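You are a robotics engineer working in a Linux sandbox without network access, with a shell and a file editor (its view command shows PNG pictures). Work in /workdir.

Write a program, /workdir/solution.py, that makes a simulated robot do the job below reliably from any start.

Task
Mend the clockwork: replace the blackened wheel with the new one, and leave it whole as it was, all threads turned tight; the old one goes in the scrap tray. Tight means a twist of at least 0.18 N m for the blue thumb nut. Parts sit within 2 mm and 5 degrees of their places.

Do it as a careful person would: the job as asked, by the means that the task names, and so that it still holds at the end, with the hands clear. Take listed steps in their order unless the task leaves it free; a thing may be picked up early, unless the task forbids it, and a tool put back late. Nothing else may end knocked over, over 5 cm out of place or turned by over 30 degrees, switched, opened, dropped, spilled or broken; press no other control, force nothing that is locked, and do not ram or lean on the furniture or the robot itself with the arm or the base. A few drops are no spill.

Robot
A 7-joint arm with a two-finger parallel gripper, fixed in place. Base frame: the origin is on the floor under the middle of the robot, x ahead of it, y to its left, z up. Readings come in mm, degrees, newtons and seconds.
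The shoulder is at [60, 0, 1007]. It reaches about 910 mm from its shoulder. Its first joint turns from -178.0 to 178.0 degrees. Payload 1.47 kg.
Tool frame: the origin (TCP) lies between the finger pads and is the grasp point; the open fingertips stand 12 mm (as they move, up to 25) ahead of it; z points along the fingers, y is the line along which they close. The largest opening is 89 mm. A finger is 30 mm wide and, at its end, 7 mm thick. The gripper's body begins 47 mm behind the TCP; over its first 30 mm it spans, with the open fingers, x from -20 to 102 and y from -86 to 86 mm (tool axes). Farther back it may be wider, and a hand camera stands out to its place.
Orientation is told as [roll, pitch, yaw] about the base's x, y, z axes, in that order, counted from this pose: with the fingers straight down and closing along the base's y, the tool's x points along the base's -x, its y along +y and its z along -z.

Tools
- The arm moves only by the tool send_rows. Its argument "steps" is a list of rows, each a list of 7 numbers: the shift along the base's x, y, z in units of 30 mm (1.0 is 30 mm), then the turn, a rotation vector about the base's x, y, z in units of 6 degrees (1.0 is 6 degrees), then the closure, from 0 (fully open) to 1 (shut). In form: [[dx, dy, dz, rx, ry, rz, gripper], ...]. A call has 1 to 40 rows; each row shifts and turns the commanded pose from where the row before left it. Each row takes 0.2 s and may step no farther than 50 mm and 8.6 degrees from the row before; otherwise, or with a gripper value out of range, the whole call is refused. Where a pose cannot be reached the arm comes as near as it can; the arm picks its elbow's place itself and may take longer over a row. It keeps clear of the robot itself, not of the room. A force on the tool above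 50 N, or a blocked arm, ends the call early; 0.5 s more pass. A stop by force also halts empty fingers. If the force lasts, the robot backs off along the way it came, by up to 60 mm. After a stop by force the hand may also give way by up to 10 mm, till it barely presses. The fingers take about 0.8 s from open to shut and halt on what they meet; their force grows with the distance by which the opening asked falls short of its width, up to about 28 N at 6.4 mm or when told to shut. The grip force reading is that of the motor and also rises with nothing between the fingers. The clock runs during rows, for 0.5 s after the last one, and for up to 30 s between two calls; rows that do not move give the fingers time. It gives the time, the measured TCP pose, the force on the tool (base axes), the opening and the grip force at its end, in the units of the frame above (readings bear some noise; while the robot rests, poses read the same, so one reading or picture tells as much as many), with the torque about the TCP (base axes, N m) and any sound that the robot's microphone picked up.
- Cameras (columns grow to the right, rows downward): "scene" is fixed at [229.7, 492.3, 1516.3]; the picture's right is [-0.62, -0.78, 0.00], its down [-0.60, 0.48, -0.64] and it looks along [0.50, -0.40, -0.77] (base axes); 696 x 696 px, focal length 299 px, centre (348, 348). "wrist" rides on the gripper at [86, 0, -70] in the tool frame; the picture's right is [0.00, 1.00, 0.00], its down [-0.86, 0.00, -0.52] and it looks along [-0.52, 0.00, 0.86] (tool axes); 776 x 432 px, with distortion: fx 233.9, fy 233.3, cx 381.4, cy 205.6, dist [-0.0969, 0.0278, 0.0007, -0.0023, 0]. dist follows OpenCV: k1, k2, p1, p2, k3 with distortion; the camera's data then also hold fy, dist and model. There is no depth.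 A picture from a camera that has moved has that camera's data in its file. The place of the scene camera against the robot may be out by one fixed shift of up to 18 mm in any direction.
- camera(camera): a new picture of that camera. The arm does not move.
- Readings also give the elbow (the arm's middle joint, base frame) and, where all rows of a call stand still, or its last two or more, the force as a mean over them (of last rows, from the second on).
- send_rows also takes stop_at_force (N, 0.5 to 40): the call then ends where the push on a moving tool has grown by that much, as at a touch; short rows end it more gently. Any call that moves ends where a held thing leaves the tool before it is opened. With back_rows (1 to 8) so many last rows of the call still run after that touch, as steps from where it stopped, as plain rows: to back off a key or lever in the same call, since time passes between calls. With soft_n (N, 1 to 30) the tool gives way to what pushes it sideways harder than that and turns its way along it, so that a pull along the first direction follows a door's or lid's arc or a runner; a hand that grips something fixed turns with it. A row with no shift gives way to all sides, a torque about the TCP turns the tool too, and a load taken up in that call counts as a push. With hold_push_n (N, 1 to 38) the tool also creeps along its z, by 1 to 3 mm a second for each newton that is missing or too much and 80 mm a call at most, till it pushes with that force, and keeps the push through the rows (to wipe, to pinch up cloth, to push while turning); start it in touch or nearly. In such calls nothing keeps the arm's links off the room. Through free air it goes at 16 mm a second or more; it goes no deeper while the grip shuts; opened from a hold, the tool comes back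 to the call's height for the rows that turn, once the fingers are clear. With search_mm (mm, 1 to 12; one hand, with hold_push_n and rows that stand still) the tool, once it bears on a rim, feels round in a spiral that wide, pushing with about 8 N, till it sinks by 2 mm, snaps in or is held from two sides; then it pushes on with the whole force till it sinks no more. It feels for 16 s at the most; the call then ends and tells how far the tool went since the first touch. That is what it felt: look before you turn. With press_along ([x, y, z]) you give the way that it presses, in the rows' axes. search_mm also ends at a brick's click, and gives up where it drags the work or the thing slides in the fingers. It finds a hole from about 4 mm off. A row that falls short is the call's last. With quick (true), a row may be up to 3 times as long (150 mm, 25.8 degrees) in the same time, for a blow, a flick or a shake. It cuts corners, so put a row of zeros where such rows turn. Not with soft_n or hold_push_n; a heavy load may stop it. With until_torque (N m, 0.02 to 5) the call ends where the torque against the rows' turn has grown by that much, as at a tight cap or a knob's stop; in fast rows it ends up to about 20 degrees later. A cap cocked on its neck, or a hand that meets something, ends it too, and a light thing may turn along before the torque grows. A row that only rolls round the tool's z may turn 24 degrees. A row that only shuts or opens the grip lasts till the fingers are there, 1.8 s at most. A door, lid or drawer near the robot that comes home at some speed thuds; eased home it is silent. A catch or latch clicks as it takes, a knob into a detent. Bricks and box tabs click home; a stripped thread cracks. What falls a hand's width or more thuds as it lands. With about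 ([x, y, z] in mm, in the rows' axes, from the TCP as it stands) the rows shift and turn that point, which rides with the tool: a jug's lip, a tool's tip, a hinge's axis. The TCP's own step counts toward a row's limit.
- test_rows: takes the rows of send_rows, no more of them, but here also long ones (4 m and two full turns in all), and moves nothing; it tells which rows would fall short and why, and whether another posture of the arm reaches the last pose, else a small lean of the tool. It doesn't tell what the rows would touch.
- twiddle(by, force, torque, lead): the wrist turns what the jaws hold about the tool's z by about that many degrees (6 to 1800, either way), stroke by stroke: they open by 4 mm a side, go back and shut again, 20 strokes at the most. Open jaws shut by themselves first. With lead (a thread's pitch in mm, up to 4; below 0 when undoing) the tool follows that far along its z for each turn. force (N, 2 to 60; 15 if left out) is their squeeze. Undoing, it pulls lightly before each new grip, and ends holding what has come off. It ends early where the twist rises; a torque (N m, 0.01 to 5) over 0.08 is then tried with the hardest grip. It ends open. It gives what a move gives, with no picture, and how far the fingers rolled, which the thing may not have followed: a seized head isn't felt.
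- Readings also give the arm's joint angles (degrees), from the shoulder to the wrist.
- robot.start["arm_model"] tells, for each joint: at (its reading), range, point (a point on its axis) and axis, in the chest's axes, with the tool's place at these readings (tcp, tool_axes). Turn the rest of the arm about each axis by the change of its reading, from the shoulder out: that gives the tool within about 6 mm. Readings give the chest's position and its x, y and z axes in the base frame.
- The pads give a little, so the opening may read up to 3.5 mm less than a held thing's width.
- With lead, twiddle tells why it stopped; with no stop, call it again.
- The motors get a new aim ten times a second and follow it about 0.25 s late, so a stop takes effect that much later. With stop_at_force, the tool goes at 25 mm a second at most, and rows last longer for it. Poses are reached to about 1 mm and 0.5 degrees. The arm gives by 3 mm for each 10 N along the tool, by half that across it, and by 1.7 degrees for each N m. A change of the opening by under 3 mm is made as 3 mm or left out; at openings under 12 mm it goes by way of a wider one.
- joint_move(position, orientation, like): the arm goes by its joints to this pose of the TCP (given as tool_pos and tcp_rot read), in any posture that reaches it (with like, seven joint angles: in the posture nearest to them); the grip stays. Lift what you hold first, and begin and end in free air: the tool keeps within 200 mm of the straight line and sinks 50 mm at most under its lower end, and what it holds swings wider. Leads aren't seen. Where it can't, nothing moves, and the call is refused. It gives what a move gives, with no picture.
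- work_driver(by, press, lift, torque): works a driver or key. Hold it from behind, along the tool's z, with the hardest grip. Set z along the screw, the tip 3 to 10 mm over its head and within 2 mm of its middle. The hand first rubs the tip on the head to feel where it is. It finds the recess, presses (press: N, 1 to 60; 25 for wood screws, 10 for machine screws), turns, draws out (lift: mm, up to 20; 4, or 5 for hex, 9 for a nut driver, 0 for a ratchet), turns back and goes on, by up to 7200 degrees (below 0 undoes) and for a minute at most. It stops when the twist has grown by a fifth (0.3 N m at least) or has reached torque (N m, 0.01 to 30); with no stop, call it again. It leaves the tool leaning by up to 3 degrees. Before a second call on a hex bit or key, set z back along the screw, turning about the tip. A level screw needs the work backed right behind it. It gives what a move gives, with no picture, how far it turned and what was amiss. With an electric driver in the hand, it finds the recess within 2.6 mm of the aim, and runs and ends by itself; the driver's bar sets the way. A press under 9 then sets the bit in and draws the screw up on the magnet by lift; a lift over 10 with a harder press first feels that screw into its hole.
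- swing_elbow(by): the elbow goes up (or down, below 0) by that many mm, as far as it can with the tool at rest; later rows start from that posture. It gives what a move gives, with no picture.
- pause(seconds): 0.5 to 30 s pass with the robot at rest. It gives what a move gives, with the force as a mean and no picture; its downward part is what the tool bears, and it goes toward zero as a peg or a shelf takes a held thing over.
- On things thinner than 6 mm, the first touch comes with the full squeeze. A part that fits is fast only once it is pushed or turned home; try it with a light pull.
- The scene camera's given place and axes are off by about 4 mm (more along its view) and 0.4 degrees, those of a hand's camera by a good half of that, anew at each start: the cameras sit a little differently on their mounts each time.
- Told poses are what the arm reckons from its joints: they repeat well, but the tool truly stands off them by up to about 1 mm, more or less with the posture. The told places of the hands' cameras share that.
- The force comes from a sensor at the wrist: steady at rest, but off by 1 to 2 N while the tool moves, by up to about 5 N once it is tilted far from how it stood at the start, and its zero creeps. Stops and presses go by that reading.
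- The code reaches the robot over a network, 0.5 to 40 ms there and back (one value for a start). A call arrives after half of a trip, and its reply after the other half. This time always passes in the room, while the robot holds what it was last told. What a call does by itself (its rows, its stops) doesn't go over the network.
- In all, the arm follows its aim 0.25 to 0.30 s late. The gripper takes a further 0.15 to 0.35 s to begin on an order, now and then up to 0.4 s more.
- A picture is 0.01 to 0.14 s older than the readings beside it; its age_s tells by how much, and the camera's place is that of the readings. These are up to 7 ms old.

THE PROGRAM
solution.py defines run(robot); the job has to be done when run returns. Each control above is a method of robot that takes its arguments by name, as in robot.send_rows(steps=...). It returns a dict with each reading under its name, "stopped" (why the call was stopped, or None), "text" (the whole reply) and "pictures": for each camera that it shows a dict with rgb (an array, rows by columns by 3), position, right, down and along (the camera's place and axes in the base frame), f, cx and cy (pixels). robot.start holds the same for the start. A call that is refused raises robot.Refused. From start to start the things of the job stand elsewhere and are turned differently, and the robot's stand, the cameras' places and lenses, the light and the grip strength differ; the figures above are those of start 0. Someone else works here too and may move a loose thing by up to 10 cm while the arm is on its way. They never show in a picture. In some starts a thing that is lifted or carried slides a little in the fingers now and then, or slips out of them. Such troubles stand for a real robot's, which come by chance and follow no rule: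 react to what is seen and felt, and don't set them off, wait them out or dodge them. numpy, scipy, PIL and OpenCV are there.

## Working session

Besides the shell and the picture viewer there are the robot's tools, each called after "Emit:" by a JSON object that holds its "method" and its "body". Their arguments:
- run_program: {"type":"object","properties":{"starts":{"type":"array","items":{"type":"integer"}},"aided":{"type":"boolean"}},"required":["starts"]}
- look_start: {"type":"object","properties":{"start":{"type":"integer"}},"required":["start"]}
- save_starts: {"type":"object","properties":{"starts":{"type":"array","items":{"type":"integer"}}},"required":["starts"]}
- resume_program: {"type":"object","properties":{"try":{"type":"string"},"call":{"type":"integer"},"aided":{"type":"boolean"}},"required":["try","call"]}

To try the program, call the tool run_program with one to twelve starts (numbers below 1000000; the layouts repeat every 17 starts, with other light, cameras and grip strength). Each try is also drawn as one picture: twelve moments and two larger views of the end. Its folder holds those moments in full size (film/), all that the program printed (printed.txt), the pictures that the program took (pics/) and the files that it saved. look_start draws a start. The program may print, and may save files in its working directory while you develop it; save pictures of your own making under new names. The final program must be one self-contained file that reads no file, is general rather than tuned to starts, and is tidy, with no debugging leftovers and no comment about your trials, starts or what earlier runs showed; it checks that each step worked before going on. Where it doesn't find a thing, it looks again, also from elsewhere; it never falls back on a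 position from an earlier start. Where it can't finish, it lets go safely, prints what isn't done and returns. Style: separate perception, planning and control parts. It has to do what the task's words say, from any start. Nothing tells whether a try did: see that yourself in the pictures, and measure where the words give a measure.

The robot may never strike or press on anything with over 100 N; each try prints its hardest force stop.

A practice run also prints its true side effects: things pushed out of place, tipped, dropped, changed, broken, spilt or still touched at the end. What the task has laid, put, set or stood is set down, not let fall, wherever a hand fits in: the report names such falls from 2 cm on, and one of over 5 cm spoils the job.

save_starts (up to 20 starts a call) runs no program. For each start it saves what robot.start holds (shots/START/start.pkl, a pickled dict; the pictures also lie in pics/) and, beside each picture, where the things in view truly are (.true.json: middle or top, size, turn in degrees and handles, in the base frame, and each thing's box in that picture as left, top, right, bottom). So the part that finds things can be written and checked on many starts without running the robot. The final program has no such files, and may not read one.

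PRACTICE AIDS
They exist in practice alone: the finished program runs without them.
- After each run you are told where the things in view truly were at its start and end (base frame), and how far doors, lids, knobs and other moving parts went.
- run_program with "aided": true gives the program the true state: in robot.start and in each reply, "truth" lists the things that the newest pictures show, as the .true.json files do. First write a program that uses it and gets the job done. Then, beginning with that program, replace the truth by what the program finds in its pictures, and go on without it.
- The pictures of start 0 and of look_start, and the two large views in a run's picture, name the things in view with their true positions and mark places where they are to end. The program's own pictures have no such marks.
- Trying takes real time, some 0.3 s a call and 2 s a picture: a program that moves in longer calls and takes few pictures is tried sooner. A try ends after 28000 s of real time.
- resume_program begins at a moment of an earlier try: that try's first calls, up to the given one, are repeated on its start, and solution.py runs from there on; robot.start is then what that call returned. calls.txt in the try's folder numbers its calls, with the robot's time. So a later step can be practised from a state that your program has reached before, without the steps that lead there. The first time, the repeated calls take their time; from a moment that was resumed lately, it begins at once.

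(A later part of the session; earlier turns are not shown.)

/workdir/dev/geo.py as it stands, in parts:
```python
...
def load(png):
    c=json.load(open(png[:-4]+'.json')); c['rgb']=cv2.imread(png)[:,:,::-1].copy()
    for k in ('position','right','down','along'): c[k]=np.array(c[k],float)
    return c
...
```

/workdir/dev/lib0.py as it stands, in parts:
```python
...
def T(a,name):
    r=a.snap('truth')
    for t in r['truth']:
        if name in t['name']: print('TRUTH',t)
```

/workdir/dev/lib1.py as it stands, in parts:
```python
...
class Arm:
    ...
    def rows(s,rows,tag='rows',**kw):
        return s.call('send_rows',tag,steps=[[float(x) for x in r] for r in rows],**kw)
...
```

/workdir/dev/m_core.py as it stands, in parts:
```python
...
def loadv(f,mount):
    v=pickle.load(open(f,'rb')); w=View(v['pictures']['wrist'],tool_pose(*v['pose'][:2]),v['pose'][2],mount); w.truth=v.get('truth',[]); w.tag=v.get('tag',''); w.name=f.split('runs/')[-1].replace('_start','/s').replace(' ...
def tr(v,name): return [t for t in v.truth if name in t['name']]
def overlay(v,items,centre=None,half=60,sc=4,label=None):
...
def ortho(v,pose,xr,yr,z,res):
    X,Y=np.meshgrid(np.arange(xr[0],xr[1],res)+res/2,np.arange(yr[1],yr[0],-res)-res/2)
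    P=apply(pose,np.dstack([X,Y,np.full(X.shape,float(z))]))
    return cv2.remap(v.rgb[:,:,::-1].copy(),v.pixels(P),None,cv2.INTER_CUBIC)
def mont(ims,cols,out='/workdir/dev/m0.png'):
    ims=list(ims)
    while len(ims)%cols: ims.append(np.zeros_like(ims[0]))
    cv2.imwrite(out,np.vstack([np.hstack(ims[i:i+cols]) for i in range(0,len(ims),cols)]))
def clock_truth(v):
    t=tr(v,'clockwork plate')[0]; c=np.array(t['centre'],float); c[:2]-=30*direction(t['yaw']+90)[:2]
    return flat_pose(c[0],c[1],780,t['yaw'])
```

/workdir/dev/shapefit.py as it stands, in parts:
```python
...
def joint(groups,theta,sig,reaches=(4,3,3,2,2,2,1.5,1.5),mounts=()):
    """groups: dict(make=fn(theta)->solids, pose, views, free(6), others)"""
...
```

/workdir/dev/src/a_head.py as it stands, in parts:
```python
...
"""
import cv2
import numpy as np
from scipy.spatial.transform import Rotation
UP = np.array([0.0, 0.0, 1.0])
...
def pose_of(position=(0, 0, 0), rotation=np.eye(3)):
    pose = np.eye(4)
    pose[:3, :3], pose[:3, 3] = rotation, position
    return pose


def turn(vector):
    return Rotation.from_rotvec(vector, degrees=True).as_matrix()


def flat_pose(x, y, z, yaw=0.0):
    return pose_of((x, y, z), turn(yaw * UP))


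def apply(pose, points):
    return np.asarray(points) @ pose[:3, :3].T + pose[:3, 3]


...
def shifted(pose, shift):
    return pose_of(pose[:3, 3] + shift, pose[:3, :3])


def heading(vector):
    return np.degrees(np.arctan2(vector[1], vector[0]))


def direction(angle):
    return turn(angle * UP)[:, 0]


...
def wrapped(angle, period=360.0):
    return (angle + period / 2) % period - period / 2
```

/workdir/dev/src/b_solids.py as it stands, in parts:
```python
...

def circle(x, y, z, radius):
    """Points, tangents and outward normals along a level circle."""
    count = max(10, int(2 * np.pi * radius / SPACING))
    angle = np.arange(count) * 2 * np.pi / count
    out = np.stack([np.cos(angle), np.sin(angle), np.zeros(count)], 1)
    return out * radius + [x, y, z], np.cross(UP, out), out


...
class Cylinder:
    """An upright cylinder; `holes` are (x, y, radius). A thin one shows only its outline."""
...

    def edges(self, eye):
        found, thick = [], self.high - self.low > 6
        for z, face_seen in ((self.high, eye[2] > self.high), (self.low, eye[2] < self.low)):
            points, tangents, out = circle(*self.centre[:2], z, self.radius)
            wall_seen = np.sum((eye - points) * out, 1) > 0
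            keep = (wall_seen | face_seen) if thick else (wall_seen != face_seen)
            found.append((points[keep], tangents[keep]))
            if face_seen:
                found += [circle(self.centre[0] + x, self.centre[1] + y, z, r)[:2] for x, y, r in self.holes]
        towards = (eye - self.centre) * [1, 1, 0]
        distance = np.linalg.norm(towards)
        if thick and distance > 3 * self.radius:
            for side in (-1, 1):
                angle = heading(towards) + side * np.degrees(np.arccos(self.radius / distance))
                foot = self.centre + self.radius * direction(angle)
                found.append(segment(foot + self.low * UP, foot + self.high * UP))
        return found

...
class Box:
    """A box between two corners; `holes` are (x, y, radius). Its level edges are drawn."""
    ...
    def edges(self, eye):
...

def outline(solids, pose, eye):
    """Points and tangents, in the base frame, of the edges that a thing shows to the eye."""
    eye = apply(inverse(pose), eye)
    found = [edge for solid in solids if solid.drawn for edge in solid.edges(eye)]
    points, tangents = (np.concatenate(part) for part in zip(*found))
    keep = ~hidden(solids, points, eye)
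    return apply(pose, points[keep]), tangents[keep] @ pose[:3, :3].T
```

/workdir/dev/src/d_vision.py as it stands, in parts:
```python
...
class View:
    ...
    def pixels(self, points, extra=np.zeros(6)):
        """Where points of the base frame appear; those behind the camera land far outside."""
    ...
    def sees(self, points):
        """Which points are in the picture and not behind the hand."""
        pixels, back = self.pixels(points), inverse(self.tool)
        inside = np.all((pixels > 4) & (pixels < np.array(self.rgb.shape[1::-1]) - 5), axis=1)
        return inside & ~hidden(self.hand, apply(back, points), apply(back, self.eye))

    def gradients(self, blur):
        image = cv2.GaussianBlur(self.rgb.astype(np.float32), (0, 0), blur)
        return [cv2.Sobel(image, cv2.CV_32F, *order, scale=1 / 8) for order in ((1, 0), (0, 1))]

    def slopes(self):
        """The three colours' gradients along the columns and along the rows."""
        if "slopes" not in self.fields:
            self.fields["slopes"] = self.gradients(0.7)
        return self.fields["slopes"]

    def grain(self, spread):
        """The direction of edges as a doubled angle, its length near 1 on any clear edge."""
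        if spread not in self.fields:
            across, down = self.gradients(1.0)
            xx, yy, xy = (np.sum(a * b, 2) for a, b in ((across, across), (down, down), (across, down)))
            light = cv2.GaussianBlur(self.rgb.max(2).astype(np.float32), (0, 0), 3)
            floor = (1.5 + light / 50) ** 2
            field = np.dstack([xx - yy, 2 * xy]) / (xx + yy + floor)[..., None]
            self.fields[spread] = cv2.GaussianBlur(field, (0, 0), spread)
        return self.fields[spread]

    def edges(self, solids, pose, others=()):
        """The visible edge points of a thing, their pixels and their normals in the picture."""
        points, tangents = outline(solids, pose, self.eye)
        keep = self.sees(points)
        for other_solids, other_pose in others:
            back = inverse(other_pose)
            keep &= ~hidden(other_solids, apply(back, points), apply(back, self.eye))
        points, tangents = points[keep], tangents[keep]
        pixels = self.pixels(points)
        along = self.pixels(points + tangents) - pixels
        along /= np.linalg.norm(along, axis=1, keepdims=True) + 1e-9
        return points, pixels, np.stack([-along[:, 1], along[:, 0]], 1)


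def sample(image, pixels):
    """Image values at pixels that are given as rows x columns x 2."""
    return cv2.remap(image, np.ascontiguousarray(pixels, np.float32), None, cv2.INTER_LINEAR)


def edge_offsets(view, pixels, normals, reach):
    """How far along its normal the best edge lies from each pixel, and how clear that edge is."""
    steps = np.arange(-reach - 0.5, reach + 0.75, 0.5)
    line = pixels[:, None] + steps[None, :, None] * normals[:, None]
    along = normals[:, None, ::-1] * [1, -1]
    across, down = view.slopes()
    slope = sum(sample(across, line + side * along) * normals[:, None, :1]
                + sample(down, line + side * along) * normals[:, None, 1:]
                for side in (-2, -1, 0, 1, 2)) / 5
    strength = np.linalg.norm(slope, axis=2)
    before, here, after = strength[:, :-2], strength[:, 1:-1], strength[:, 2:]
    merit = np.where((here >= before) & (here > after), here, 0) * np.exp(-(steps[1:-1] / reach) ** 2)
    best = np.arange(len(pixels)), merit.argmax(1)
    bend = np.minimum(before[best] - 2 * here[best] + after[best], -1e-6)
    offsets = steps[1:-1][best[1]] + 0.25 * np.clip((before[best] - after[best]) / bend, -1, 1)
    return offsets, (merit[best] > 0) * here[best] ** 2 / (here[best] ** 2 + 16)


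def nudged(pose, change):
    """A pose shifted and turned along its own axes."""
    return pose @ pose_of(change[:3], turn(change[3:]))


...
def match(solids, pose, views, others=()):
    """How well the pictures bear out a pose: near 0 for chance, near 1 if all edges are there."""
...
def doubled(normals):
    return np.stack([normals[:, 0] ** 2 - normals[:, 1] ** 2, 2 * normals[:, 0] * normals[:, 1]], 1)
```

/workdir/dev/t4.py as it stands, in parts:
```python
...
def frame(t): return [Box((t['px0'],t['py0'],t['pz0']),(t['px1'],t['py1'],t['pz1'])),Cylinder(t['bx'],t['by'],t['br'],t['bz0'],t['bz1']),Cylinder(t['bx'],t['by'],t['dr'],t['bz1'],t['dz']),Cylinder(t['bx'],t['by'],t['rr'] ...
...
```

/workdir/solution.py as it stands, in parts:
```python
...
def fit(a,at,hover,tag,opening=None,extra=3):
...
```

View /workdir/dev/m0.png

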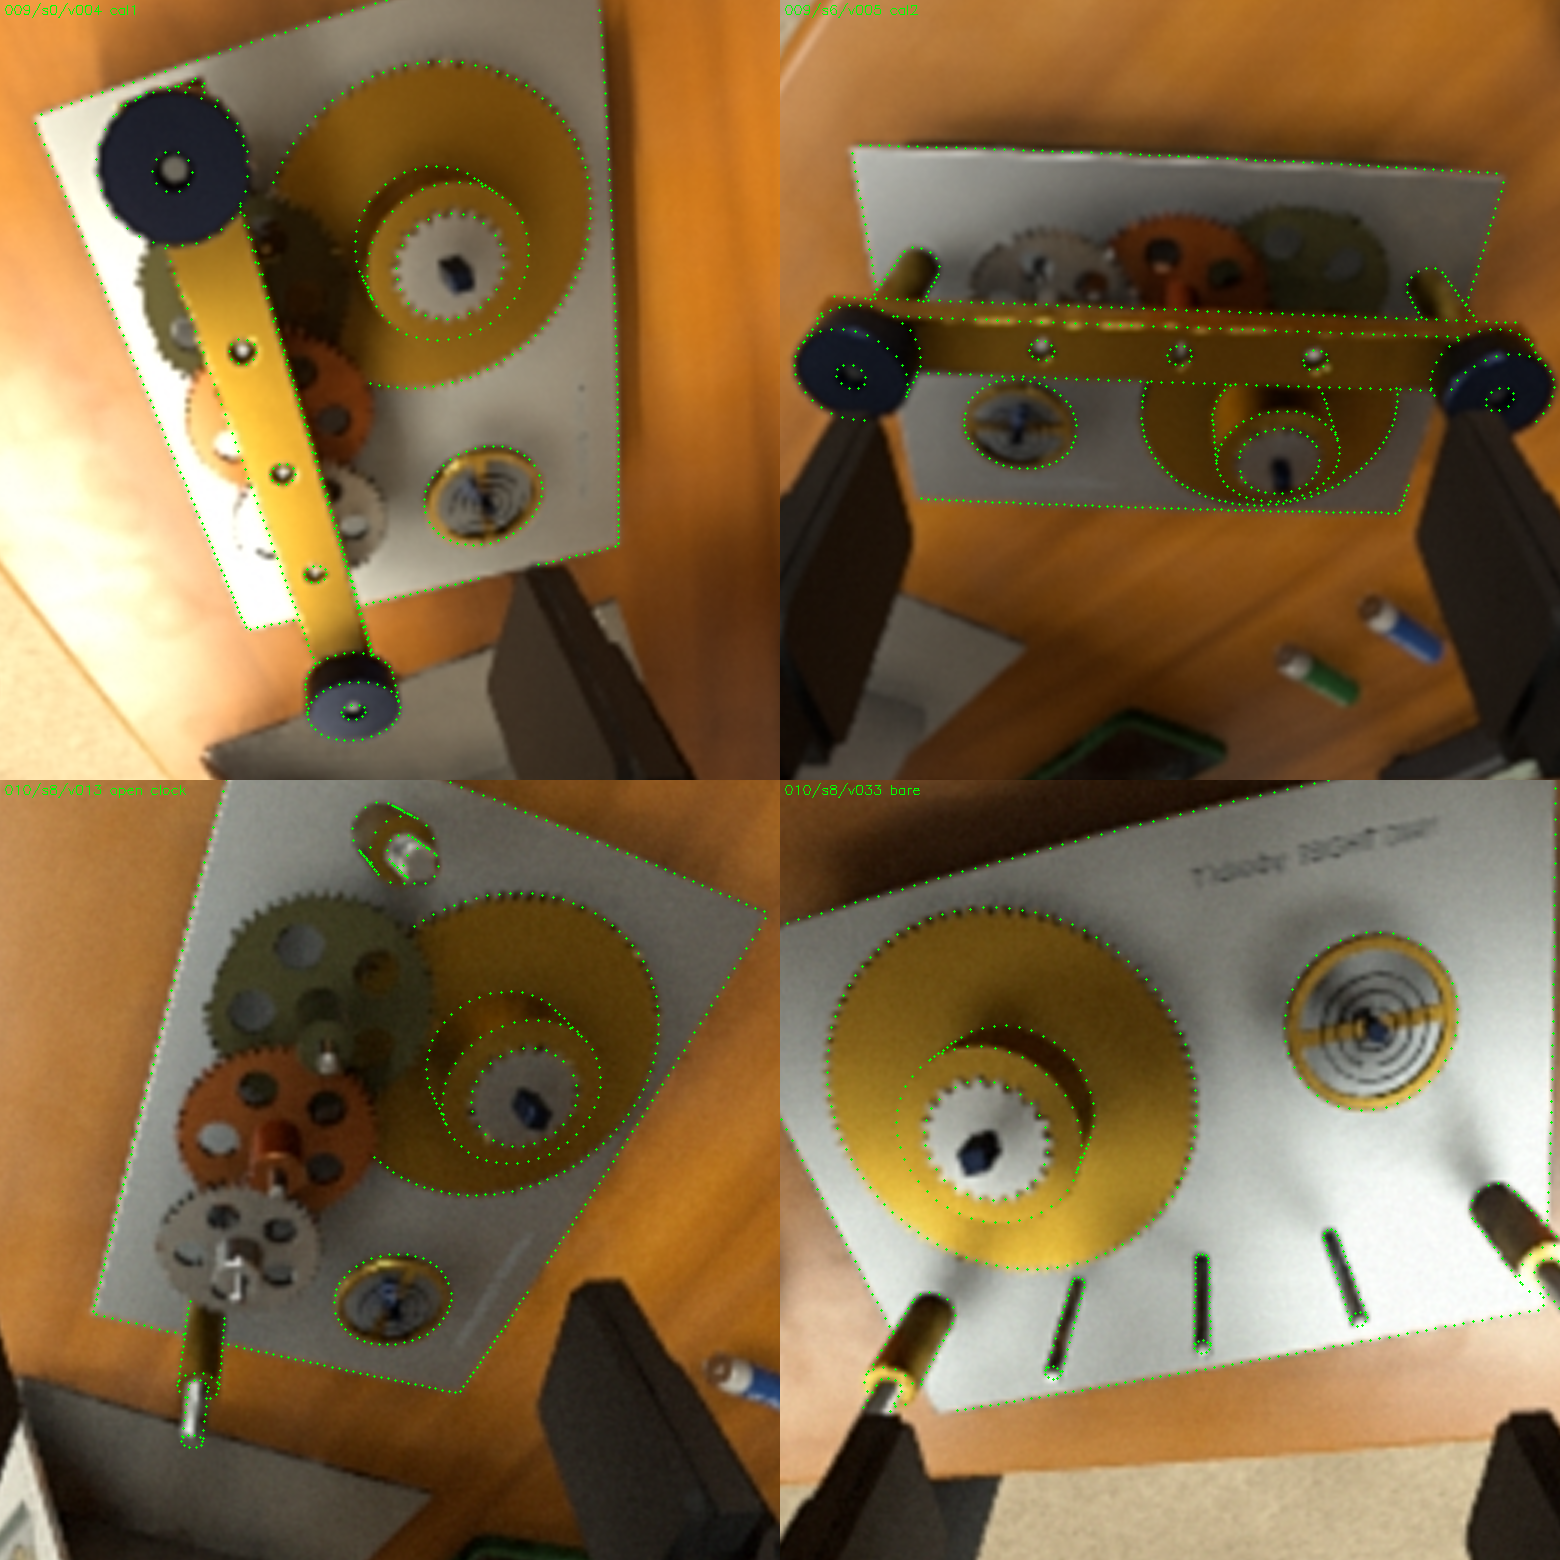

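```bash
cd /workdir
cat > dev/t5.py <<'E'
exec(open('/workdir/dev/shapefit.py').read())
MM=pickle.load(open('/workdir/dev/mounts.pkl','rb'))
def mk(t):
    holes=[(t['hd']*np.cos(a),t['hd']*np.sin(a),t['hr']) for a in np.arange(5)*2*np.pi/5]
    return [Cylinder(0,0,t['R'],t['z0'],t['z1'],holes),Cylinder(0,0,t['r'],t['z1'],t['top'],[(0,0,t['b'])]),Cylinder(0,0,t['p'],0,t['z0'],drawn=False)]
ims=[]
for name,th in (('new wheel',dict(R=24.5,z0=6,z1=9,hd=15.5,hr=5.2,r=5.8,top=30,b=2.2,p=8)),('copper',dict(R=22.5,z0=11,z1=14,hd=14,hr=4.6,r=5.8,top=30,b=2.2,p=8)),('silver',dict(R=19.5,z0=16,z1=19,hd=12.5,hr=3.9,r=5.8,top=30,b=2.2,p=8))):
    G=[]
    for run in MM:
        a,s=run.split('_'); cur={}
        for f in sorted(glob.glob(f'/workdir/runs/{a}_start{s}/v*.pkl')):
            v=loadv(f,MM[run]); t=tr(v,name)
            if not t or t[0]['tilt']>0 or t[0]['centre'][2]!=795: continue
            c=np.array(t[0]['centre'],float)
            if np.linalg.norm(c-v.eye)>230 or 'gripped' in v.tag or not v.sees(c+np.array([[28,0,0],[-28,0,0],[0,28,0],[0,-28,0]])).all(): continue
            cur.setdefault(tuple(c),[]).append(v)
        for c,V in cur.items():
            V=V[:6]
            p=fit(mk(th),flat_pose(c[0]-.8,c[1]-.3,780,tr(V[0],name)[0]['yaw']),V,[2,2,0,0,0,8],reaches=(3,2,2))
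            print(name,run,len(V),round(match(mk(th),p,V),2),round(wrapped(heading(p[:,0])-tr(V[0],name)[0]['yaw']),1),end=' | ')
            G.append(dict(make=mk,pose=p,views=V,free=[2,2,0,0,0,8],keys=th))
    print()
    joint(G,th,{k:2 for k in th if k!='p'},reaches=(3,2,2,2,1.5,1.5))
    for g in (G*4)[-4:]:
        v=g['views'][len(ims)%len(g['views'])]; ims.append(overlay(v,[(mk(th),g['pose'])],apply(g['pose'],[0,0,15]),50,4))
mont(ims,4)
E
time python dev/t5.py
```

```text
new wheel 009_0 3 0.7 0.5 | new wheel 009_3 3 0.68 0.6 | new wheel 009_6 4 0.66 0.4 | new wheel 009_13 3 0.69 -0.5 | new wheel 010_0 3 0.57 0.5 | new wheel 010_4 5 0.62 -0.0 | new wheel 010_6 6 0.67 0.7 | new wheel 010_8 6 0.69 0.0 | 
{'R': (25.78, 0.02), 'z0': (7.71, 0.06), 'z1': (8.08, 0.02), 'hd': (15.62, 0.02), 'hr': (4.97, 0.01), 'r': (5.74, 0.02), 'top': (30.27, 0.03), 'b': (1.86, 0.03)}
resid 0.4142679423093796
copper 010_0 3 0.52 -0.1 | copper 010_4 3 0.61 -0.1 | copper 010_6 3 0.64 -0.3 | copper 010_8 3 0.63 -0.2 | 
{'R': (23.21, 0.03), 'z0': (12.83, 0.11), 'z1': (14.03, 0.06), 'hd': (14.46, 0.03), 'hr': (4.68, 0.02), 'r': (5.79, 0.03), 'top': (30.23, 0.07), 'b': (1.84, 0.04)}
resid 0.33526837825775146
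silver 010_0 1 0.61 0.2 | silver 010_4 3 0.6 0.3 | silver 010_6 3 0.61 0.3 | silver 010_8 3 0.61 0.1 | 
{'R': (20.48, 0.04), 'z0': (19.09, 0.1), 'z1': (20.32, 0.07), 'hd': (12.71, 0.04), 'hr': (3.81, 0.03), 'r': (5.75, 0.04), 'top': (30.26, 0.08), 'b': (1.75, 0.05)}
resid 0.37549471482634544
real	0m12.450s
user	0m10.787s
sys	0m0.889s
```

View /workdir/dev/m0.png

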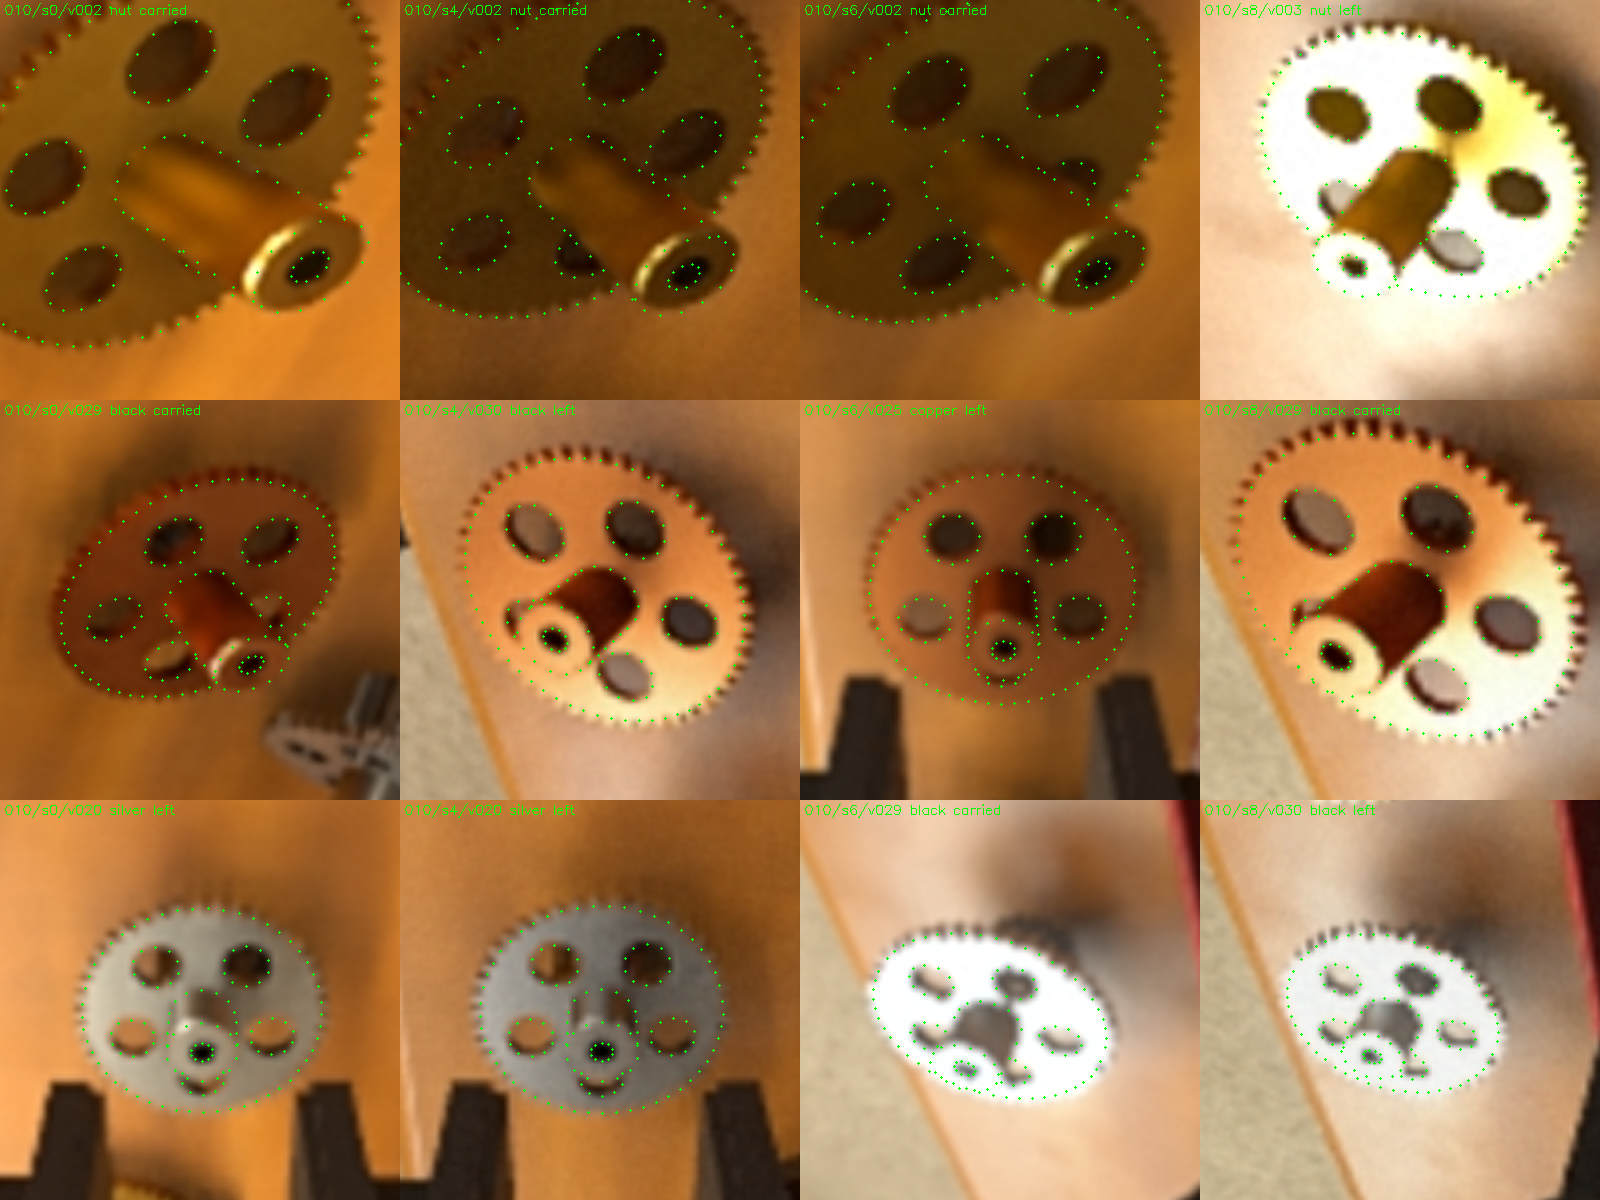

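```bash
cd /workdir; cat > dev/t6.py <<'E'
exec(open('/workdir/dev/m_core.py').read())
MM=pickle.load(open('/workdir/dev/mounts.pkl','rb'))
ims=[]
for f,k in (('010_start0/v013','010_0'),('010_start0/v003','010_0'),('010_start0/v020','010_0'),('010_start0/v019','010_0')):
    v=loadv(f'/workdir/runs/{f}.pkl',MM[k]); sc=3
    im=cv2.resize((255*(v.rgb[:,:,::-1]/255.)**0.6).astype(np.uint8),None,fx=sc,fy=sc,interpolation=cv2.INTER_CUBIC)
    o=v.opening/2
    def L(a,b,col):
        p=v.pixels(apply(v.tool,np.linspace(a,b,12))); cv2.polylines(im,[np.round((p+.5)*sc-.5).astype(np.int32)],False,col,1)
    tip=np.interp(v.opening,[16,26,40,60,88.7],[25.1,24.9,24.1,21,12.1])
    for d in range(0,80,10):
        z=tip-d
        L((15,o,z),(15,o+40,z),(0,255,0)); L((15,o,z),(-15,o,z),(255,255,0))
    for y in (0,7,10,20,30,40): L((15,o+y,tip),(15,o+y,tip-70),(0,255,0))
    L((-15,o,tip),(-15,o,tip-70),(255,255,0)); L((20,-45,-47),(20,45,-47),(0,0,255))
    ims.append(im[215*sc:400*sc,(330 if o<30 else 400)*sc:(330 if o<30 else 400)*sc+250*sc]); print(v.opening)
mont(ims,2)
E
python dev/t6.py
```

```text
88.7
36.5
24.3
11.2
```

View /workdir/dev/m0.png

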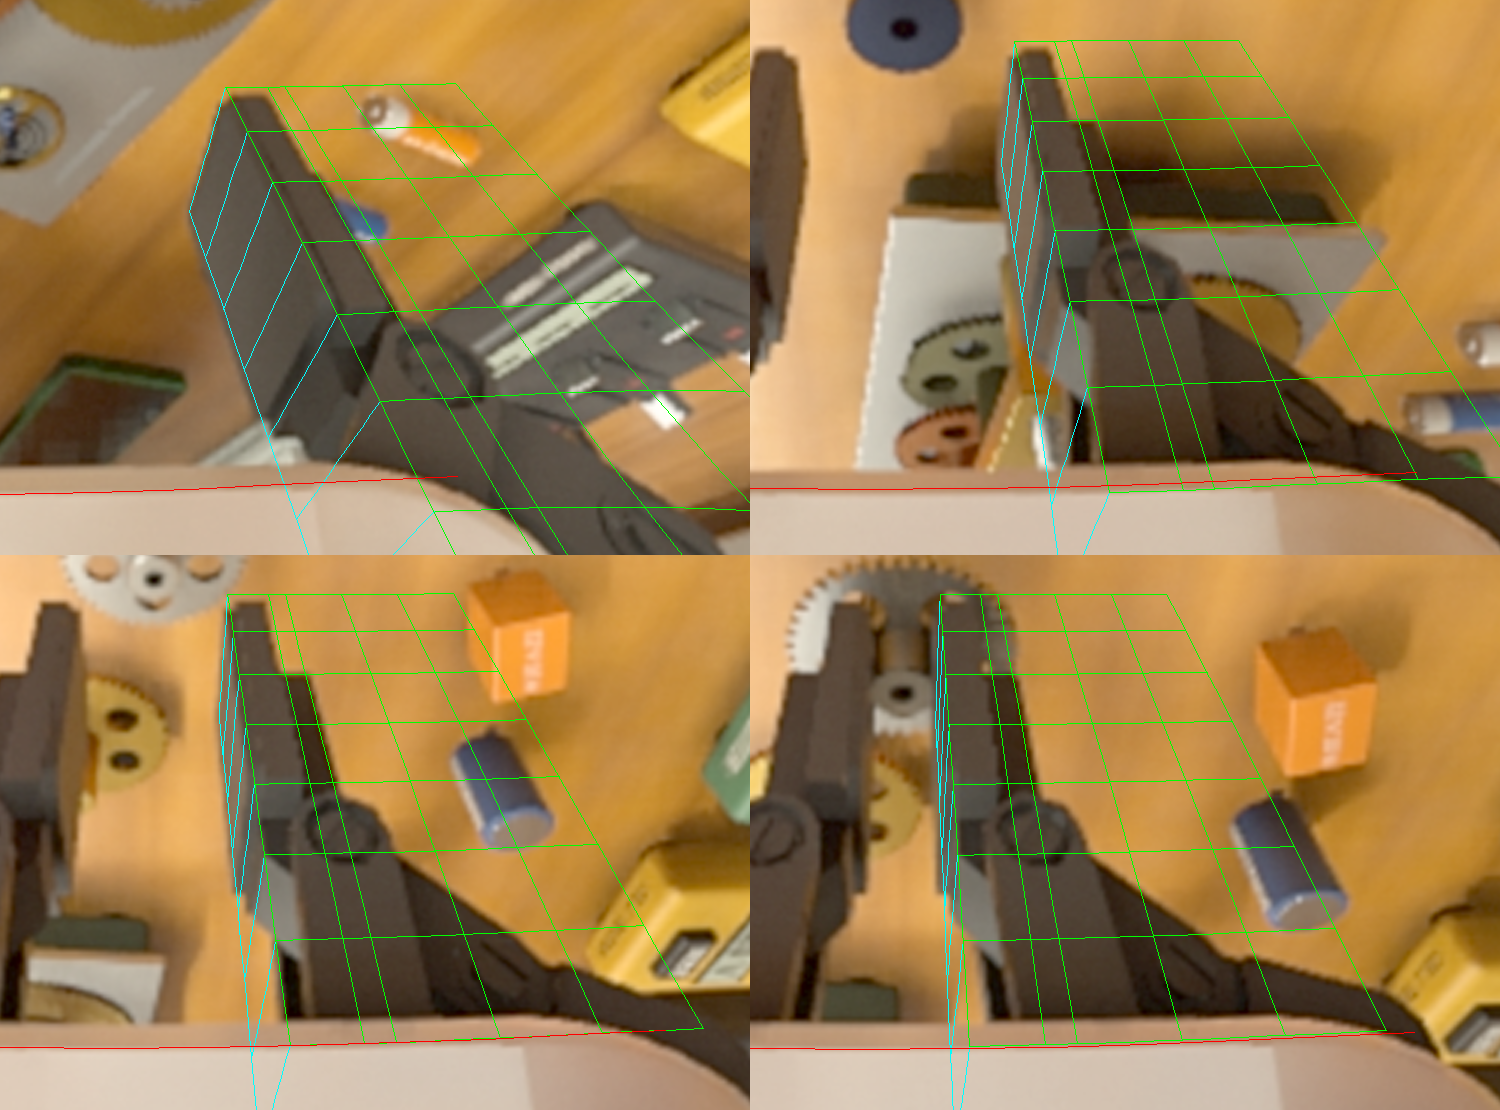

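```bash
cd /workdir; cat > dev/src/c_things.py <<'E'
BENCH = 780.0
STUDS = (-72.0, 72.0)
PINS = (-32.0, 0.0, 32.0)
PLATE_TOP, PIN_TOP, PILLAR_TOP, BRIDGE_TOP, STUD_TOP, CLOCK_TOP = 26.0, 63.0, 57.0, 65.0, 75.0, 78.0
FULLY_OPEN = 88.7
PAD_HALF_WIDTH = 15.0


def fingertips(opening):
    """How far the fingertips stand ahead of the TCP."""
    return float(np.interp(opening, [16, 26, 40, 60, FULLY_OPEN], [25.1, 24.9, 24.1, 21.0, 12.1]))


def hand_shape(opening):
    """The fingers and the gripper's body in the tool frame."""
    tip, solids = fingertips(opening), [Box((-23, -48, -170), (23, 48, -44))]
    for front, back, thickness in ((0, 18, 7), (18, 38, 12), (38, 52, 22), (52, 80, 46)):
        for side in (-1, 1):
            near, far = sorted((side * (opening / 2 - 0.5), side * (opening / 2 + thickness)))
            solids.append(Box((-PAD_HALF_WIDTH, near, tip - back), (PAD_HALF_WIDTH, far, tip - front)))
    return solids


CAMERA_AND_WRIST = [Box((60, -25, -100), (102, 25, -47)), Box((-55, -55, -300), (55, 55, -150))]


class Thing:
    """Something on the bench: its shape, how it may lie, and where it was last seen.

    `period` is the turn about its axis after which it looks the same (0 if it is round).
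    `rests` are the (tilt, height of its origin) in which it can lie on a level surface.
    `hues` bound its colour. It is gripped across `width`, between the heights in `neck`.
    """

    def __init__(self, name, solids, radius, height, period, hues=None, rests=((0, 0),), width=0, neck=None):
        self.name, self.solids, self.radius, self.height = name, solids, radius, height
        self.period, self.hues, self.rests, self.width, self.neck = period, hues, rests, width, neck
        self.pose = None

    @property
    def centre(self):
        return apply(self.pose, [0, 0, self.height / 2])


def wheel(name, radius, face, hole_radius, hues):
    pinion, under = 8.0, face - 3
    holes = [(*(0.615 * radius * direction(angle)[:2]), hole_radius) for angle in range(0, 360, 72)]
    solids = [Cylinder(0, 0, radius, face - 1, face, holes), Cylinder(0, 0, 5.75, face, 30.2, [(0, 0, 1.8)]),
              Cylinder(0, 0, pinion, 0, face - 1, drawn=face > 10)]
    tipped = np.arctan2(under, radius + 1 - pinion)
    rests = ((0, 0), (np.degrees(tipped), pinion * np.sin(tipped)))
    return Thing(name, solids, radius + 1, 30.0, 72, hues, rests, 11.5, (face + 1.5, 30.0))


def nut(name):
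    solids = [Cylinder(0, 0, 12.45, 2.7, 12.7, [(0, 0, 3.2)]), Cylinder(0, 0, 7, 0, 2.7, drawn=False)]
    return Thing(name, solids, 13, 13.0, 0, (190, 260), ((0, 0), (90, 12.5)), 25.0, (2.0, 13.0))


def bridge():
    holes = [(x, 0, 2.8) for x in PINS] + [(x, 0, 4.2) for x in STUDS]
    solids = [Box((-83.7, -7.9, 0.3), (83.7, 7.9, 7.8), holes)]
    return Thing("bridge", solids, 84, 8.0, 180, width=16.0, neck=(1.2, 8.0))


def clockwork():
    """The plate with all that is fixed to it; the origin is on the bench, under the middle pin."""
    solids = [Box((-85.6, -33.8, 23), (85.6, 93.5, PLATE_TOP)), Cylinder(-32, 47.2, 40, 27.1, 29.3),
              Cylinder(-32, 47.2, 17.9, 29.3, 48.2), Cylinder(-32, 47.2, 11.5, 48.2, 51.1),
              Cylinder(45, 50, 17.1, 33.6, 35.6), Box((-80, -28, 0), (80, 88, 23), drawn=False)]
    solids += [Cylinder(x, 0, 5.7, PLATE_TOP, PILLAR_TOP) for x in STUDS]
    return Thing("clockwork", solids, 127, CLOCK_TOP, 360)


def tray():
    return Thing("scrap tray", [Box((-49, -44, 1), (49, 44, 22))], 67, 22.0, 180, (-20, 12))


E
python - <<'E'
import re
p='/workdir/dev/src/b_solids.py'; s=open(p).read()
s=s.replace('''def circle(x, y, z, radius):
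    """Points, tangents and outward normals along a level circle."""''','''@lru_cache(maxsize=None)
def circle(x, y, z, radius):
    """Points, tangents and outward normals along a level circle."""''')
s=s.replace('''    def edges(self, eye):
        found, thick''','''    def edges(self, eye, with_holes):
        found, thick''').replace('''    def edges(self, eye):
        (x0''','''    def edges(self, eye, with_holes):
        (x0''').replace("            if face_seen:\n","            if face_seen and with_holes:\n")
s=s.replace("def outline(solids, pose, eye):","def outline(solids, pose, eye, with_holes=True):").replace("solid.edges(eye)]","solid.edges(eye, with_holes)]")
open(p,'w').write(s)
p='/workdir/dev/src/a_head.py'; s=open(p).read()
s=s.replace("import cv2\n","from functools import lru_cache\n\nimport cv2\n")
s=s.replace('''def turn(vector):
    return Rotation.from_rotvec(vector, degrees=True).as_matrix()''','''def turn(vector):
    return cv2.Rodrigues(np.radians(np.asarray(vector, float)))[0]''')
open(p,'w').write(s)
E
cat > dev/t7.py <<'E'
exec(open('/workdir/dev/m_core.py').read())
MM=pickle.load(open('/workdir/dev/mounts.pkl','rb'))
import colorsys,collections
# colour statistics on wheel discs, nuts, tray, and wood
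R=collections.defaultdict(list)
for run in MM:
    a,s=run.split('_')
    for f in sorted(glob.glob(f'/workdir/runs/{a}_start{s}/v*.pkl'))[::2]:
        v=loadv(f,MM[run])
        for t in v.truth:
            n=t['name']; key={'new wheel':(22,8.2),'blackened wheel':(22,8.2),'copper third wheel':(20.5,14),'silver escape wheel':(17.7,20.3),'blue thumb nut':(8,13),'scrap tray':(32,4)}.get(n)
            if not key or t['tilt']>1 or t['foot_top_z'][0]>785: continue
            P=circle(t['centre'][0]-.8,t['centre'][1]-.3,t['foot_top_z'][0]+key[1],key[0])[0]
            if not v.sees(P).all() or np.linalg.norm(P[0]-v.eye)>400: continue
            c=np.median(sample(v.rgb,v.pixels(P)[None])[0],0)/255
            h,sa,va=colorsys.rgb_to_hsv(*c); R[n].append((wrapped(h*360-100)+100,sa,va))
for n,r in R.items():
    r=np.array(r); print(n,len(r)); 
    for nm,sel in (('dim',r[:,2]<0.9),('bright',r[:,2]>=0.9)):
        if sel.any(): print('  ',nm,sel.sum(),'h',np.percentile(r[sel,0],[0,5,50,95,100]).round(0),'s',np.percentile(r[sel,1],[0,5,50,95,100]).round(2),'v',np.percentile(r[sel,2],[0,50,100]).round(2))
E
python dev/t7.py
```

```text
new wheel 25
   dim 19 h [32. 34. 37. 44. 44.] s [0.68 0.7  0.83 0.94 0.95] v [0.3  0.53 0.87]
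   bright 6 h [44. 45. 55. 86. 92.] s [0.06 0.06 0.36 0.7  0.73] v [0.93 0.98 1.  ]
scrap tray 30
   dim 28 h [ 3.  3.  5. 16. 18.] s [0.53 0.55 0.73 0.83 0.85] v [0.28 0.57 0.88]
   bright 2 h [7. 7. 7. 7. 8.] s [0.57 0.57 0.57 0.58 0.58] v [0.91 0.92 0.94]
blue thumb nut 72
   dim 68 h [-80. -60. 223. 265. 276.] s [0.05 0.07 0.33 0.43 0.56] v [0.04 0.27 0.89]
   bright 4 h [186. 188. 209. 222. 222.] s [0.04 0.04 0.19 0.32 0.32] v [0.93 0.96 1.  ]
silver escape wheel 7
   dim 4 h [34. 34. 38. 46. 47.] s [0.13 0.13 0.19 0.24 0.24] v [0.44 0.51 0.63]
   bright 3 h [  0.   8.  80. 116. 120.] s [0.   0.   0.01 0.01 0.01] v [0.95 0.98 1.  ]
copper third wheel 4
   dim 2 h [24. 24. 25. 26. 26.] s [0.7  0.71 0.77 0.83 0.84] v [0.49 0.67 0.86]
   bright 2 h [30. 30. 31. 31. 32.] s [0.58 0.58 0.6  0.61 0.62] v [0.92 0.95 0.99]
blackened wheel 16
   dim 16 h [42. 42. 47. 53. 56.] s [0.38 0.42 0.5  0.61 0.61] v [0.14 0.23 0.46]
```

```bash
cd /workdir; python - <<'E'
p='/workdir/dev/src/d_vision.py'; s=open(p).read()
s=s.replace('''    def edges(self, solids, pose, others=()):
        """The visible edge points of a thing, their pixels and their normals in the picture."""
        points, tangents = outline(solids, pose, self.eye)
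        keep = self.sees(points)
''','''    def edges(self, solids, pose, others=(), sketch=False):
        """The visible edge points of a thing, their pixels and their normals in the picture.

        A sketch leaves out the holes, and keeps what the hand or the picture's border cuts off.
        """
        points, tangents = outline(solids, pose, self.eye, not sketch)
        keep = np.full(len(points), True) if sketch else self.sees(points)
''')
s=s.replace('''            self.fields[spread] = cv2.GaussianBlur(field, (0, 0), spread)
''','''            self.fields[spread] = cv2.GaussianBlur(field * self.clear[..., None], (0, 0), spread)
''')
s=s.replace('''    def gradients(self, blur):''','''    @cached_property
    def clear(self):
        """The pixels that the hand leaves free."""
        mask = np.ones(self.rgb.shape[:2], np.uint8)
        for box in self.hand:
            corners = box.corners()
            corners[:, 2] = np.maximum(corners[:, 2], -62)
            shadow = cv2.convexHull(self.pixels(apply(self.tool, corners)).astype(np.int32))
            cv2.fillConvexPoly(mask, shadow, 0)
        return cv2.erode(mask, np.ones((5, 5), np.uint8))

    def gradients(self, blur):''')
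s=s.replace('''    def slopes(self):
        """The three colours' gradients along the columns and along the rows."""
        if "slopes" not in self.fields:
            self.fields["slopes"] = self.gradients(0.7)
        return self.fields["slopes"]
''','''    @cached_property
    def slopes(self):
        """The three colours' gradients along the columns and along the rows."""
        return self.gradients(0.7)
''').replace("view.slopes()","view.slopes")
open(p,'w').write(s)
p='/workdir/dev/src/a_head.py'; s=open(p).read()
s=s.replace("from functools import lru_cache\n","from functools import cached_property, lru_cache\nfrom itertools import product\n")
open(p,'w').write(s)
p='/workdir/dev/src/b_solids.py'; s=open(p).read()
s=s.replace('''    def edges(self, eye, with_holes):
        (x0''','''    def corners(self):
        return np.array(list(product(*zip(self.low, self.high))))

    def edges(self, eye, with_holes):
        (x0''')
open(p,'w').write(s)
E
cat > dev/src/e_search.py <<'E'
def resting_poses(thing, upright_only=False):
    """The ways in which a thing may lie with its origin over the base frame's, on the bench."""
    poses = []
    for tilt, lift in thing.rests[:1 if upright_only else None]:
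        period = 360 if tilt else thing.period * (thing.period > 90)
        for yaw in np.arange(0, max(period, 1), 15 if thing.radius < 40 else 5):
            poses.append(pose_of((0, 0, BENCH + lift), turn(yaw * UP) @ turn((0, tilt, 0))))
    return poses


def scan(solids, poses, views, centre, radius, step, count):
    """The best few placings of the poses on a grid round a centre, by their sketched edges."""
    tiles = int(np.ceil(2 * radius / (30 * step)))
    side = 2 * radius / tiles
    ticks = np.arange(step / 2, side, step) - side / 2
    shifts = np.array([(x, y, 0) for x in ticks for y in ticks], np.float32)
    found = []
    for column, row in product(np.arange(tiles) - (tiles - 1) / 2, repeat=2):
        middle = np.array([centre[0] + column * side, centre[1] + row * side, 0])
        placed = [shifted(pose, middle) for pose in poses]
        ground = shifts + (middle + BENCH * UP)
        cover, scores = np.zeros(len(shifts)), np.zeros((len(poses), len(shifts)))
        for view in views:
            seen = view.sees(ground)
            if not seen.any():
                continue
            cover += seen
            depth = np.linalg.norm(ground.mean(0) - view.eye)
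            field = view.grain(max(0.6, round(0.4 * step * view.focal[0] / depth * 2) / 2))
            for score, pose in zip(scores, placed):
                points, _, normals = view.edges(solids, pose, sketch=True)
                pick = np.linspace(0, len(points) - 1, min(len(points), 60)).astype(int)
                pixels = view.pixels(shifts[:, None] + points[pick].astype(np.float32))
                score += seen * np.einsum("ijk,jk->i", sample(field, pixels), doubled(normals[pick])) / len(pick)
        scores /= cover + 0.3
        for index in np.argsort(-scores.max(0))[:8 * count]:
            best = scores[:, index].argmax()
            found.append((scores[best, index], shifted(placed[best], shifts[index])))
    chosen = []
    for score, pose in sorted(found, key=lambda item: -item[0]):
        if score > 0 and all(np.linalg.norm(pose[:2, 3] - other[:2, 3]) > 2.5 * step for other in chosen):
            chosen.append(pose)
            if len(chosen) == count:
                break
    return chosen


def best_spin(thing, pose, views, others=()):
    """The pose turned about its axis so that a wheel's holes fall on those in the pictures."""
    spins = np.arange(0, thing.period, 9) if 0 < thing.period < 90 else [0]
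    return max((nudged(pose, [0, 0, 0, 0, 0, spin]) for spin in spins),
               key=lambda spun: match(thing.solids, spun, views, others))


E
cat > dev/t8.py <<'E'
exec(open('/workdir/dev/m_core.py').read())
MM=pickle.load(open('/workdir/dev/mounts.pkl','rb'))
clock=clockwork(); B=bridge(); 
whole=clock.solids+[Box((-83.7,-7.9,57.3),(83.7,7.9,64.8))]+[Cylinder(x,0,12.45,67.7,77.7,[(0,0,3.2)]) for x in STUDS]
W=wheel('new',25.6,8.2,5.0,None); T=tray()
for s in (0,2,3,6,9,13):
    m=np.zeros(6); V=[loadv(f'/workdir/runs/009_start{s}/v00{i}.pkl',m) for i in (0,1)]
    for name,th,sol,step,free in (('clockwork plate',clock,whole,6,[5,5,0,0,0,4]),('scrap tray',T,T.solids,5,[5,5,0,0,0,4]),('new wheel',W,W.solids,3,[4,4,5,8,8,10])):
        t0=time.time()
        t=[x for v in V for x in tr(v,name)][0]
        c=clock_truth(V[0])[:2,3] if name[0]=='c' else np.array(t['centre'][:2])
        C=scan(sol,resting_poses(th,True),V,(520,200),330,step,8); t1=time.time()
        out=[]
        for p in C:
            p=fit(sol,p,V,free[:5]+[0 if th is W else free[5]],reaches=(4,3,2)); p=best_spin(th,p,V); p=fit(sol,p,V,free,reaches=(2,2))
            out.append((round(match(sol,p,V),2),int(np.linalg.norm(p[:2,3]-c))))
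        print(s,name,out,round(t1-t0,1),round(time.time()-t1,1))
E
python dev/t8.py
```

```text
0 clockwork plate [(0.76, 2), (0.35, 17), (0.31, 21), (0.3, 97), (0.27, 37), (0.23, 29), (0.29, 115), (0.27, 18)] 14.7 1.1
0 scrap tray [(0.71, 0), (0.64, 14), (0.54, 305), (0.49, 20), (0.52, 377), (0.44, 320), (0.48, 14), (0.39, 329)] 7.2 0.3
0 new wheel [(0.56, 2), (0.23, 113), (0.29, 8), (0.23, 14), (0.17, 129), (0.18, 189), (0.23, 236), (0.16, 259)] 0.6 0.4
2 clockwork plate [(0.75, 3), (0.26, 18), (0.31, 17), (0.3, 114), (0.24, 111), (0.19, 86), (0.24, 16), (0.24, 108)] 15.0 1.0
2 scrap tray [(0.68, 2), (0.59, 10), (0.6, 295), (0.52, 233), (0.49, 171), (0.49, 290), (0.44, 310), (0.44, 295)] 7.1 0.2
2 new wheel [(0.33, 5), (0.23, 181), (0.22, 13), (0.19, 274), (0.21, 16), (0.17, 136), (0.17, 175), (0.15, 325)] 0.7 0.3
3 clockwork plate [(0.71, 0), (0.31, 13), (0.2, 109), (0.22, 459), (0.2, 26), (0.2, 484), (0.21, 92), (0.28, 477)] 19.1 1.1
3 scrap tray [(0.68, 1), (0.55, 226), (0.58, 18), (0.6, 363), (0.48, 396), (0.4, 342), (0.4, 259), (0.39, 162)] 8.5 0.3
3 new wheel [(0.51, 0), (0.21, 134), (0.25, 305), (0.21, 304), (0.23, 6), (0.25, 292), (0.24, 295), (0.2, 298)] 0.9 0.5
6 clockwork plate [(0.74, 1), (0.31, 23), (0.2, 17), (0.27, 21), (0.23, 70), (0.23, 19), (0.26, 99), (0.22, 53)] 19.8 1.1
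6 scrap tray [(0.73, 1), (0.65, 14), (0.55, 18), (0.56, 10), (0.44, 337), (0.46, 387), (0.42, 389), (0.43, 97)] 8.3 0.3
6 new wheel [(0.28, 8), (0.23, 9), (0.22, 81), (0.17, 233), (0.23, 286), (0.25, 4), (0.14, 181), (0.2, 77)] 0.8 0.6
9 clockwork plate [(0.62, 7), (0.3, 13), (0.23, 13), (0.32, 573), (0.27, 532), (0.35, 551), (0.17, 107), (0.18, 109)] 17.3 0.8
9 scrap tray [(0.77, 2), (0.6, 11), (0.52, 271), (0.7, 380), (0.43, 292), (0.5, 262), (0.33, 205), (0.52, 251)] 6.5 0.3
9 new wheel [(0.57, 2), (0.23, 462), (0.22, 47), (0.23, 453), (0.15, 312), (0.2, 281), (0.28, 4), (0.18, 322)] 0.7 0.4
13 clockwork plate [(0.75, 1), (0.33, 11), (0.27, 113), (0.23, 25), (0.25, 109), (0.22, 92), (0.23, 20), (0.22, 29)] 17.7 1.0
13 scrap tray [(0.71, 1), (0.63, 13), (0.5, 364), (0.55, 223), (0.48, 362), (0.6, 364), (0.42, 176), (0.45, 236)] 7.0 0.2
13 new wheel [(0.53, 2), (0.21, 120), (0.2, 160), (0.21, 167), (0.17, 10), (0.23, 14), (0.17, 173), (0.18, 133)] 0.5 0.3
```

```bash
cd /workdir; cat >> dev/src/e_search.py <<'E'
class BenchMap:
    """A top view of the bench that tells bare wood from low clutter and from what may be tall."""

    CELL, HALF = 4.0, 1000.0
    CLUTTER_HEIGHT, TALL_HEIGHT = 50.0, 300.0

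    def __init__(self, views, known):
        """`known` are things whose shape is known; the first lies in the midst of the bench."""
        ticks = np.arange(-self.HALF, self.HALF, self.CELL)
        self.points = np.dstack([*np.meshgrid(ticks, ticks), np.full((len(ticks),) * 2, BENCH)])
        ring = circle(*known[0].centre[:2], BENCH, known[0].radius)[0]
        colours = [sample(view.rgb, view.pixels(ring[view.sees(ring)])[None])[0]
                   for view in views if view.sees(ring).any()]
        wood = cv2.cvtColor(np.median(np.concatenate(colours), 0)[None, None].astype(np.float32), cv2.COLOR_RGB2HSV)[0, 0]
        bare = np.zeros(self.points.shape[:2], np.uint8)
        for view in views:
            mask = sample(self.wood_pixels(view, wood), view.pixels(self.points))
            bare |= cv2.morphologyEx(mask, cv2.MORPH_OPEN, self.disc(12))
        self.bare = bare

    @staticmethod
    def wood_pixels(view, wood):
        smooth = cv2.GaussianBlur(view.rgb.astype(np.float32), (0, 0), 1.0)
        hue, saturation, value = cv2.split(cv2.cvtColor(smooth, cv2.COLOR_RGB2HSV))
        slope = np.sqrt(sum(np.sum(part ** 2, 2) for part in view.gradients(1.0)))
        like_wood = (np.abs(wrapped(hue - wood[0])) < 10) & (saturation > 0.6 * wood[1])
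        return (like_wood & (slope < 4 + value / 35)).astype(np.uint8) * view.clear

    def disc(self, radius):
        size = 2 * int(round(radius / self.CELL)) + 1
        return cv2.getStructuringElement(cv2.MORPH_ELLIPSE, (size, size))
E
cat > dev/t9.py <<'E'
exec(open('/workdir/dev/m_core.py').read())
MM=pickle.load(open('/workdir/dev/mounts.pkl','rb'))
ims=[]
F=flat_pose(560,200,0,-45)
for s in (0,2,3,6,9,13):
    V=[loadv(f'/workdir/runs/009_start{s}/v00{i}.pkl',MM[f'009_{s}']) for i in range(6)]
    clock=clockwork(); clock.pose=clock_truth(V[0])
    t=time.time(); M=BenchMap(V,[clock]); print(time.time()-t)
    o=ortho(V[1],F,(-480,480),(-260,340),780,1.5)
    X,Y=np.meshgrid(np.arange(-480,480,1.5),np.arange(340,-260,-1.5)); P=apply(F,np.dstack([X,Y,0*X]))
    b=cv2.remap(M.bare*255,((P[...,:2]+1000)/4).astype(np.float32),None,cv2.INTER_NEAREST)
    o[b>0]=o[b>0]//2+np.array([0,100,0],np.uint8)
    ims.append(o)
mont(ims,3)
E
python dev/t9.py
```

```text
0.3874077796936035
0.3938112258911133
0.3435969352722168
0.31000757217407227
0.35828256607055664
0.31453418731689453
```

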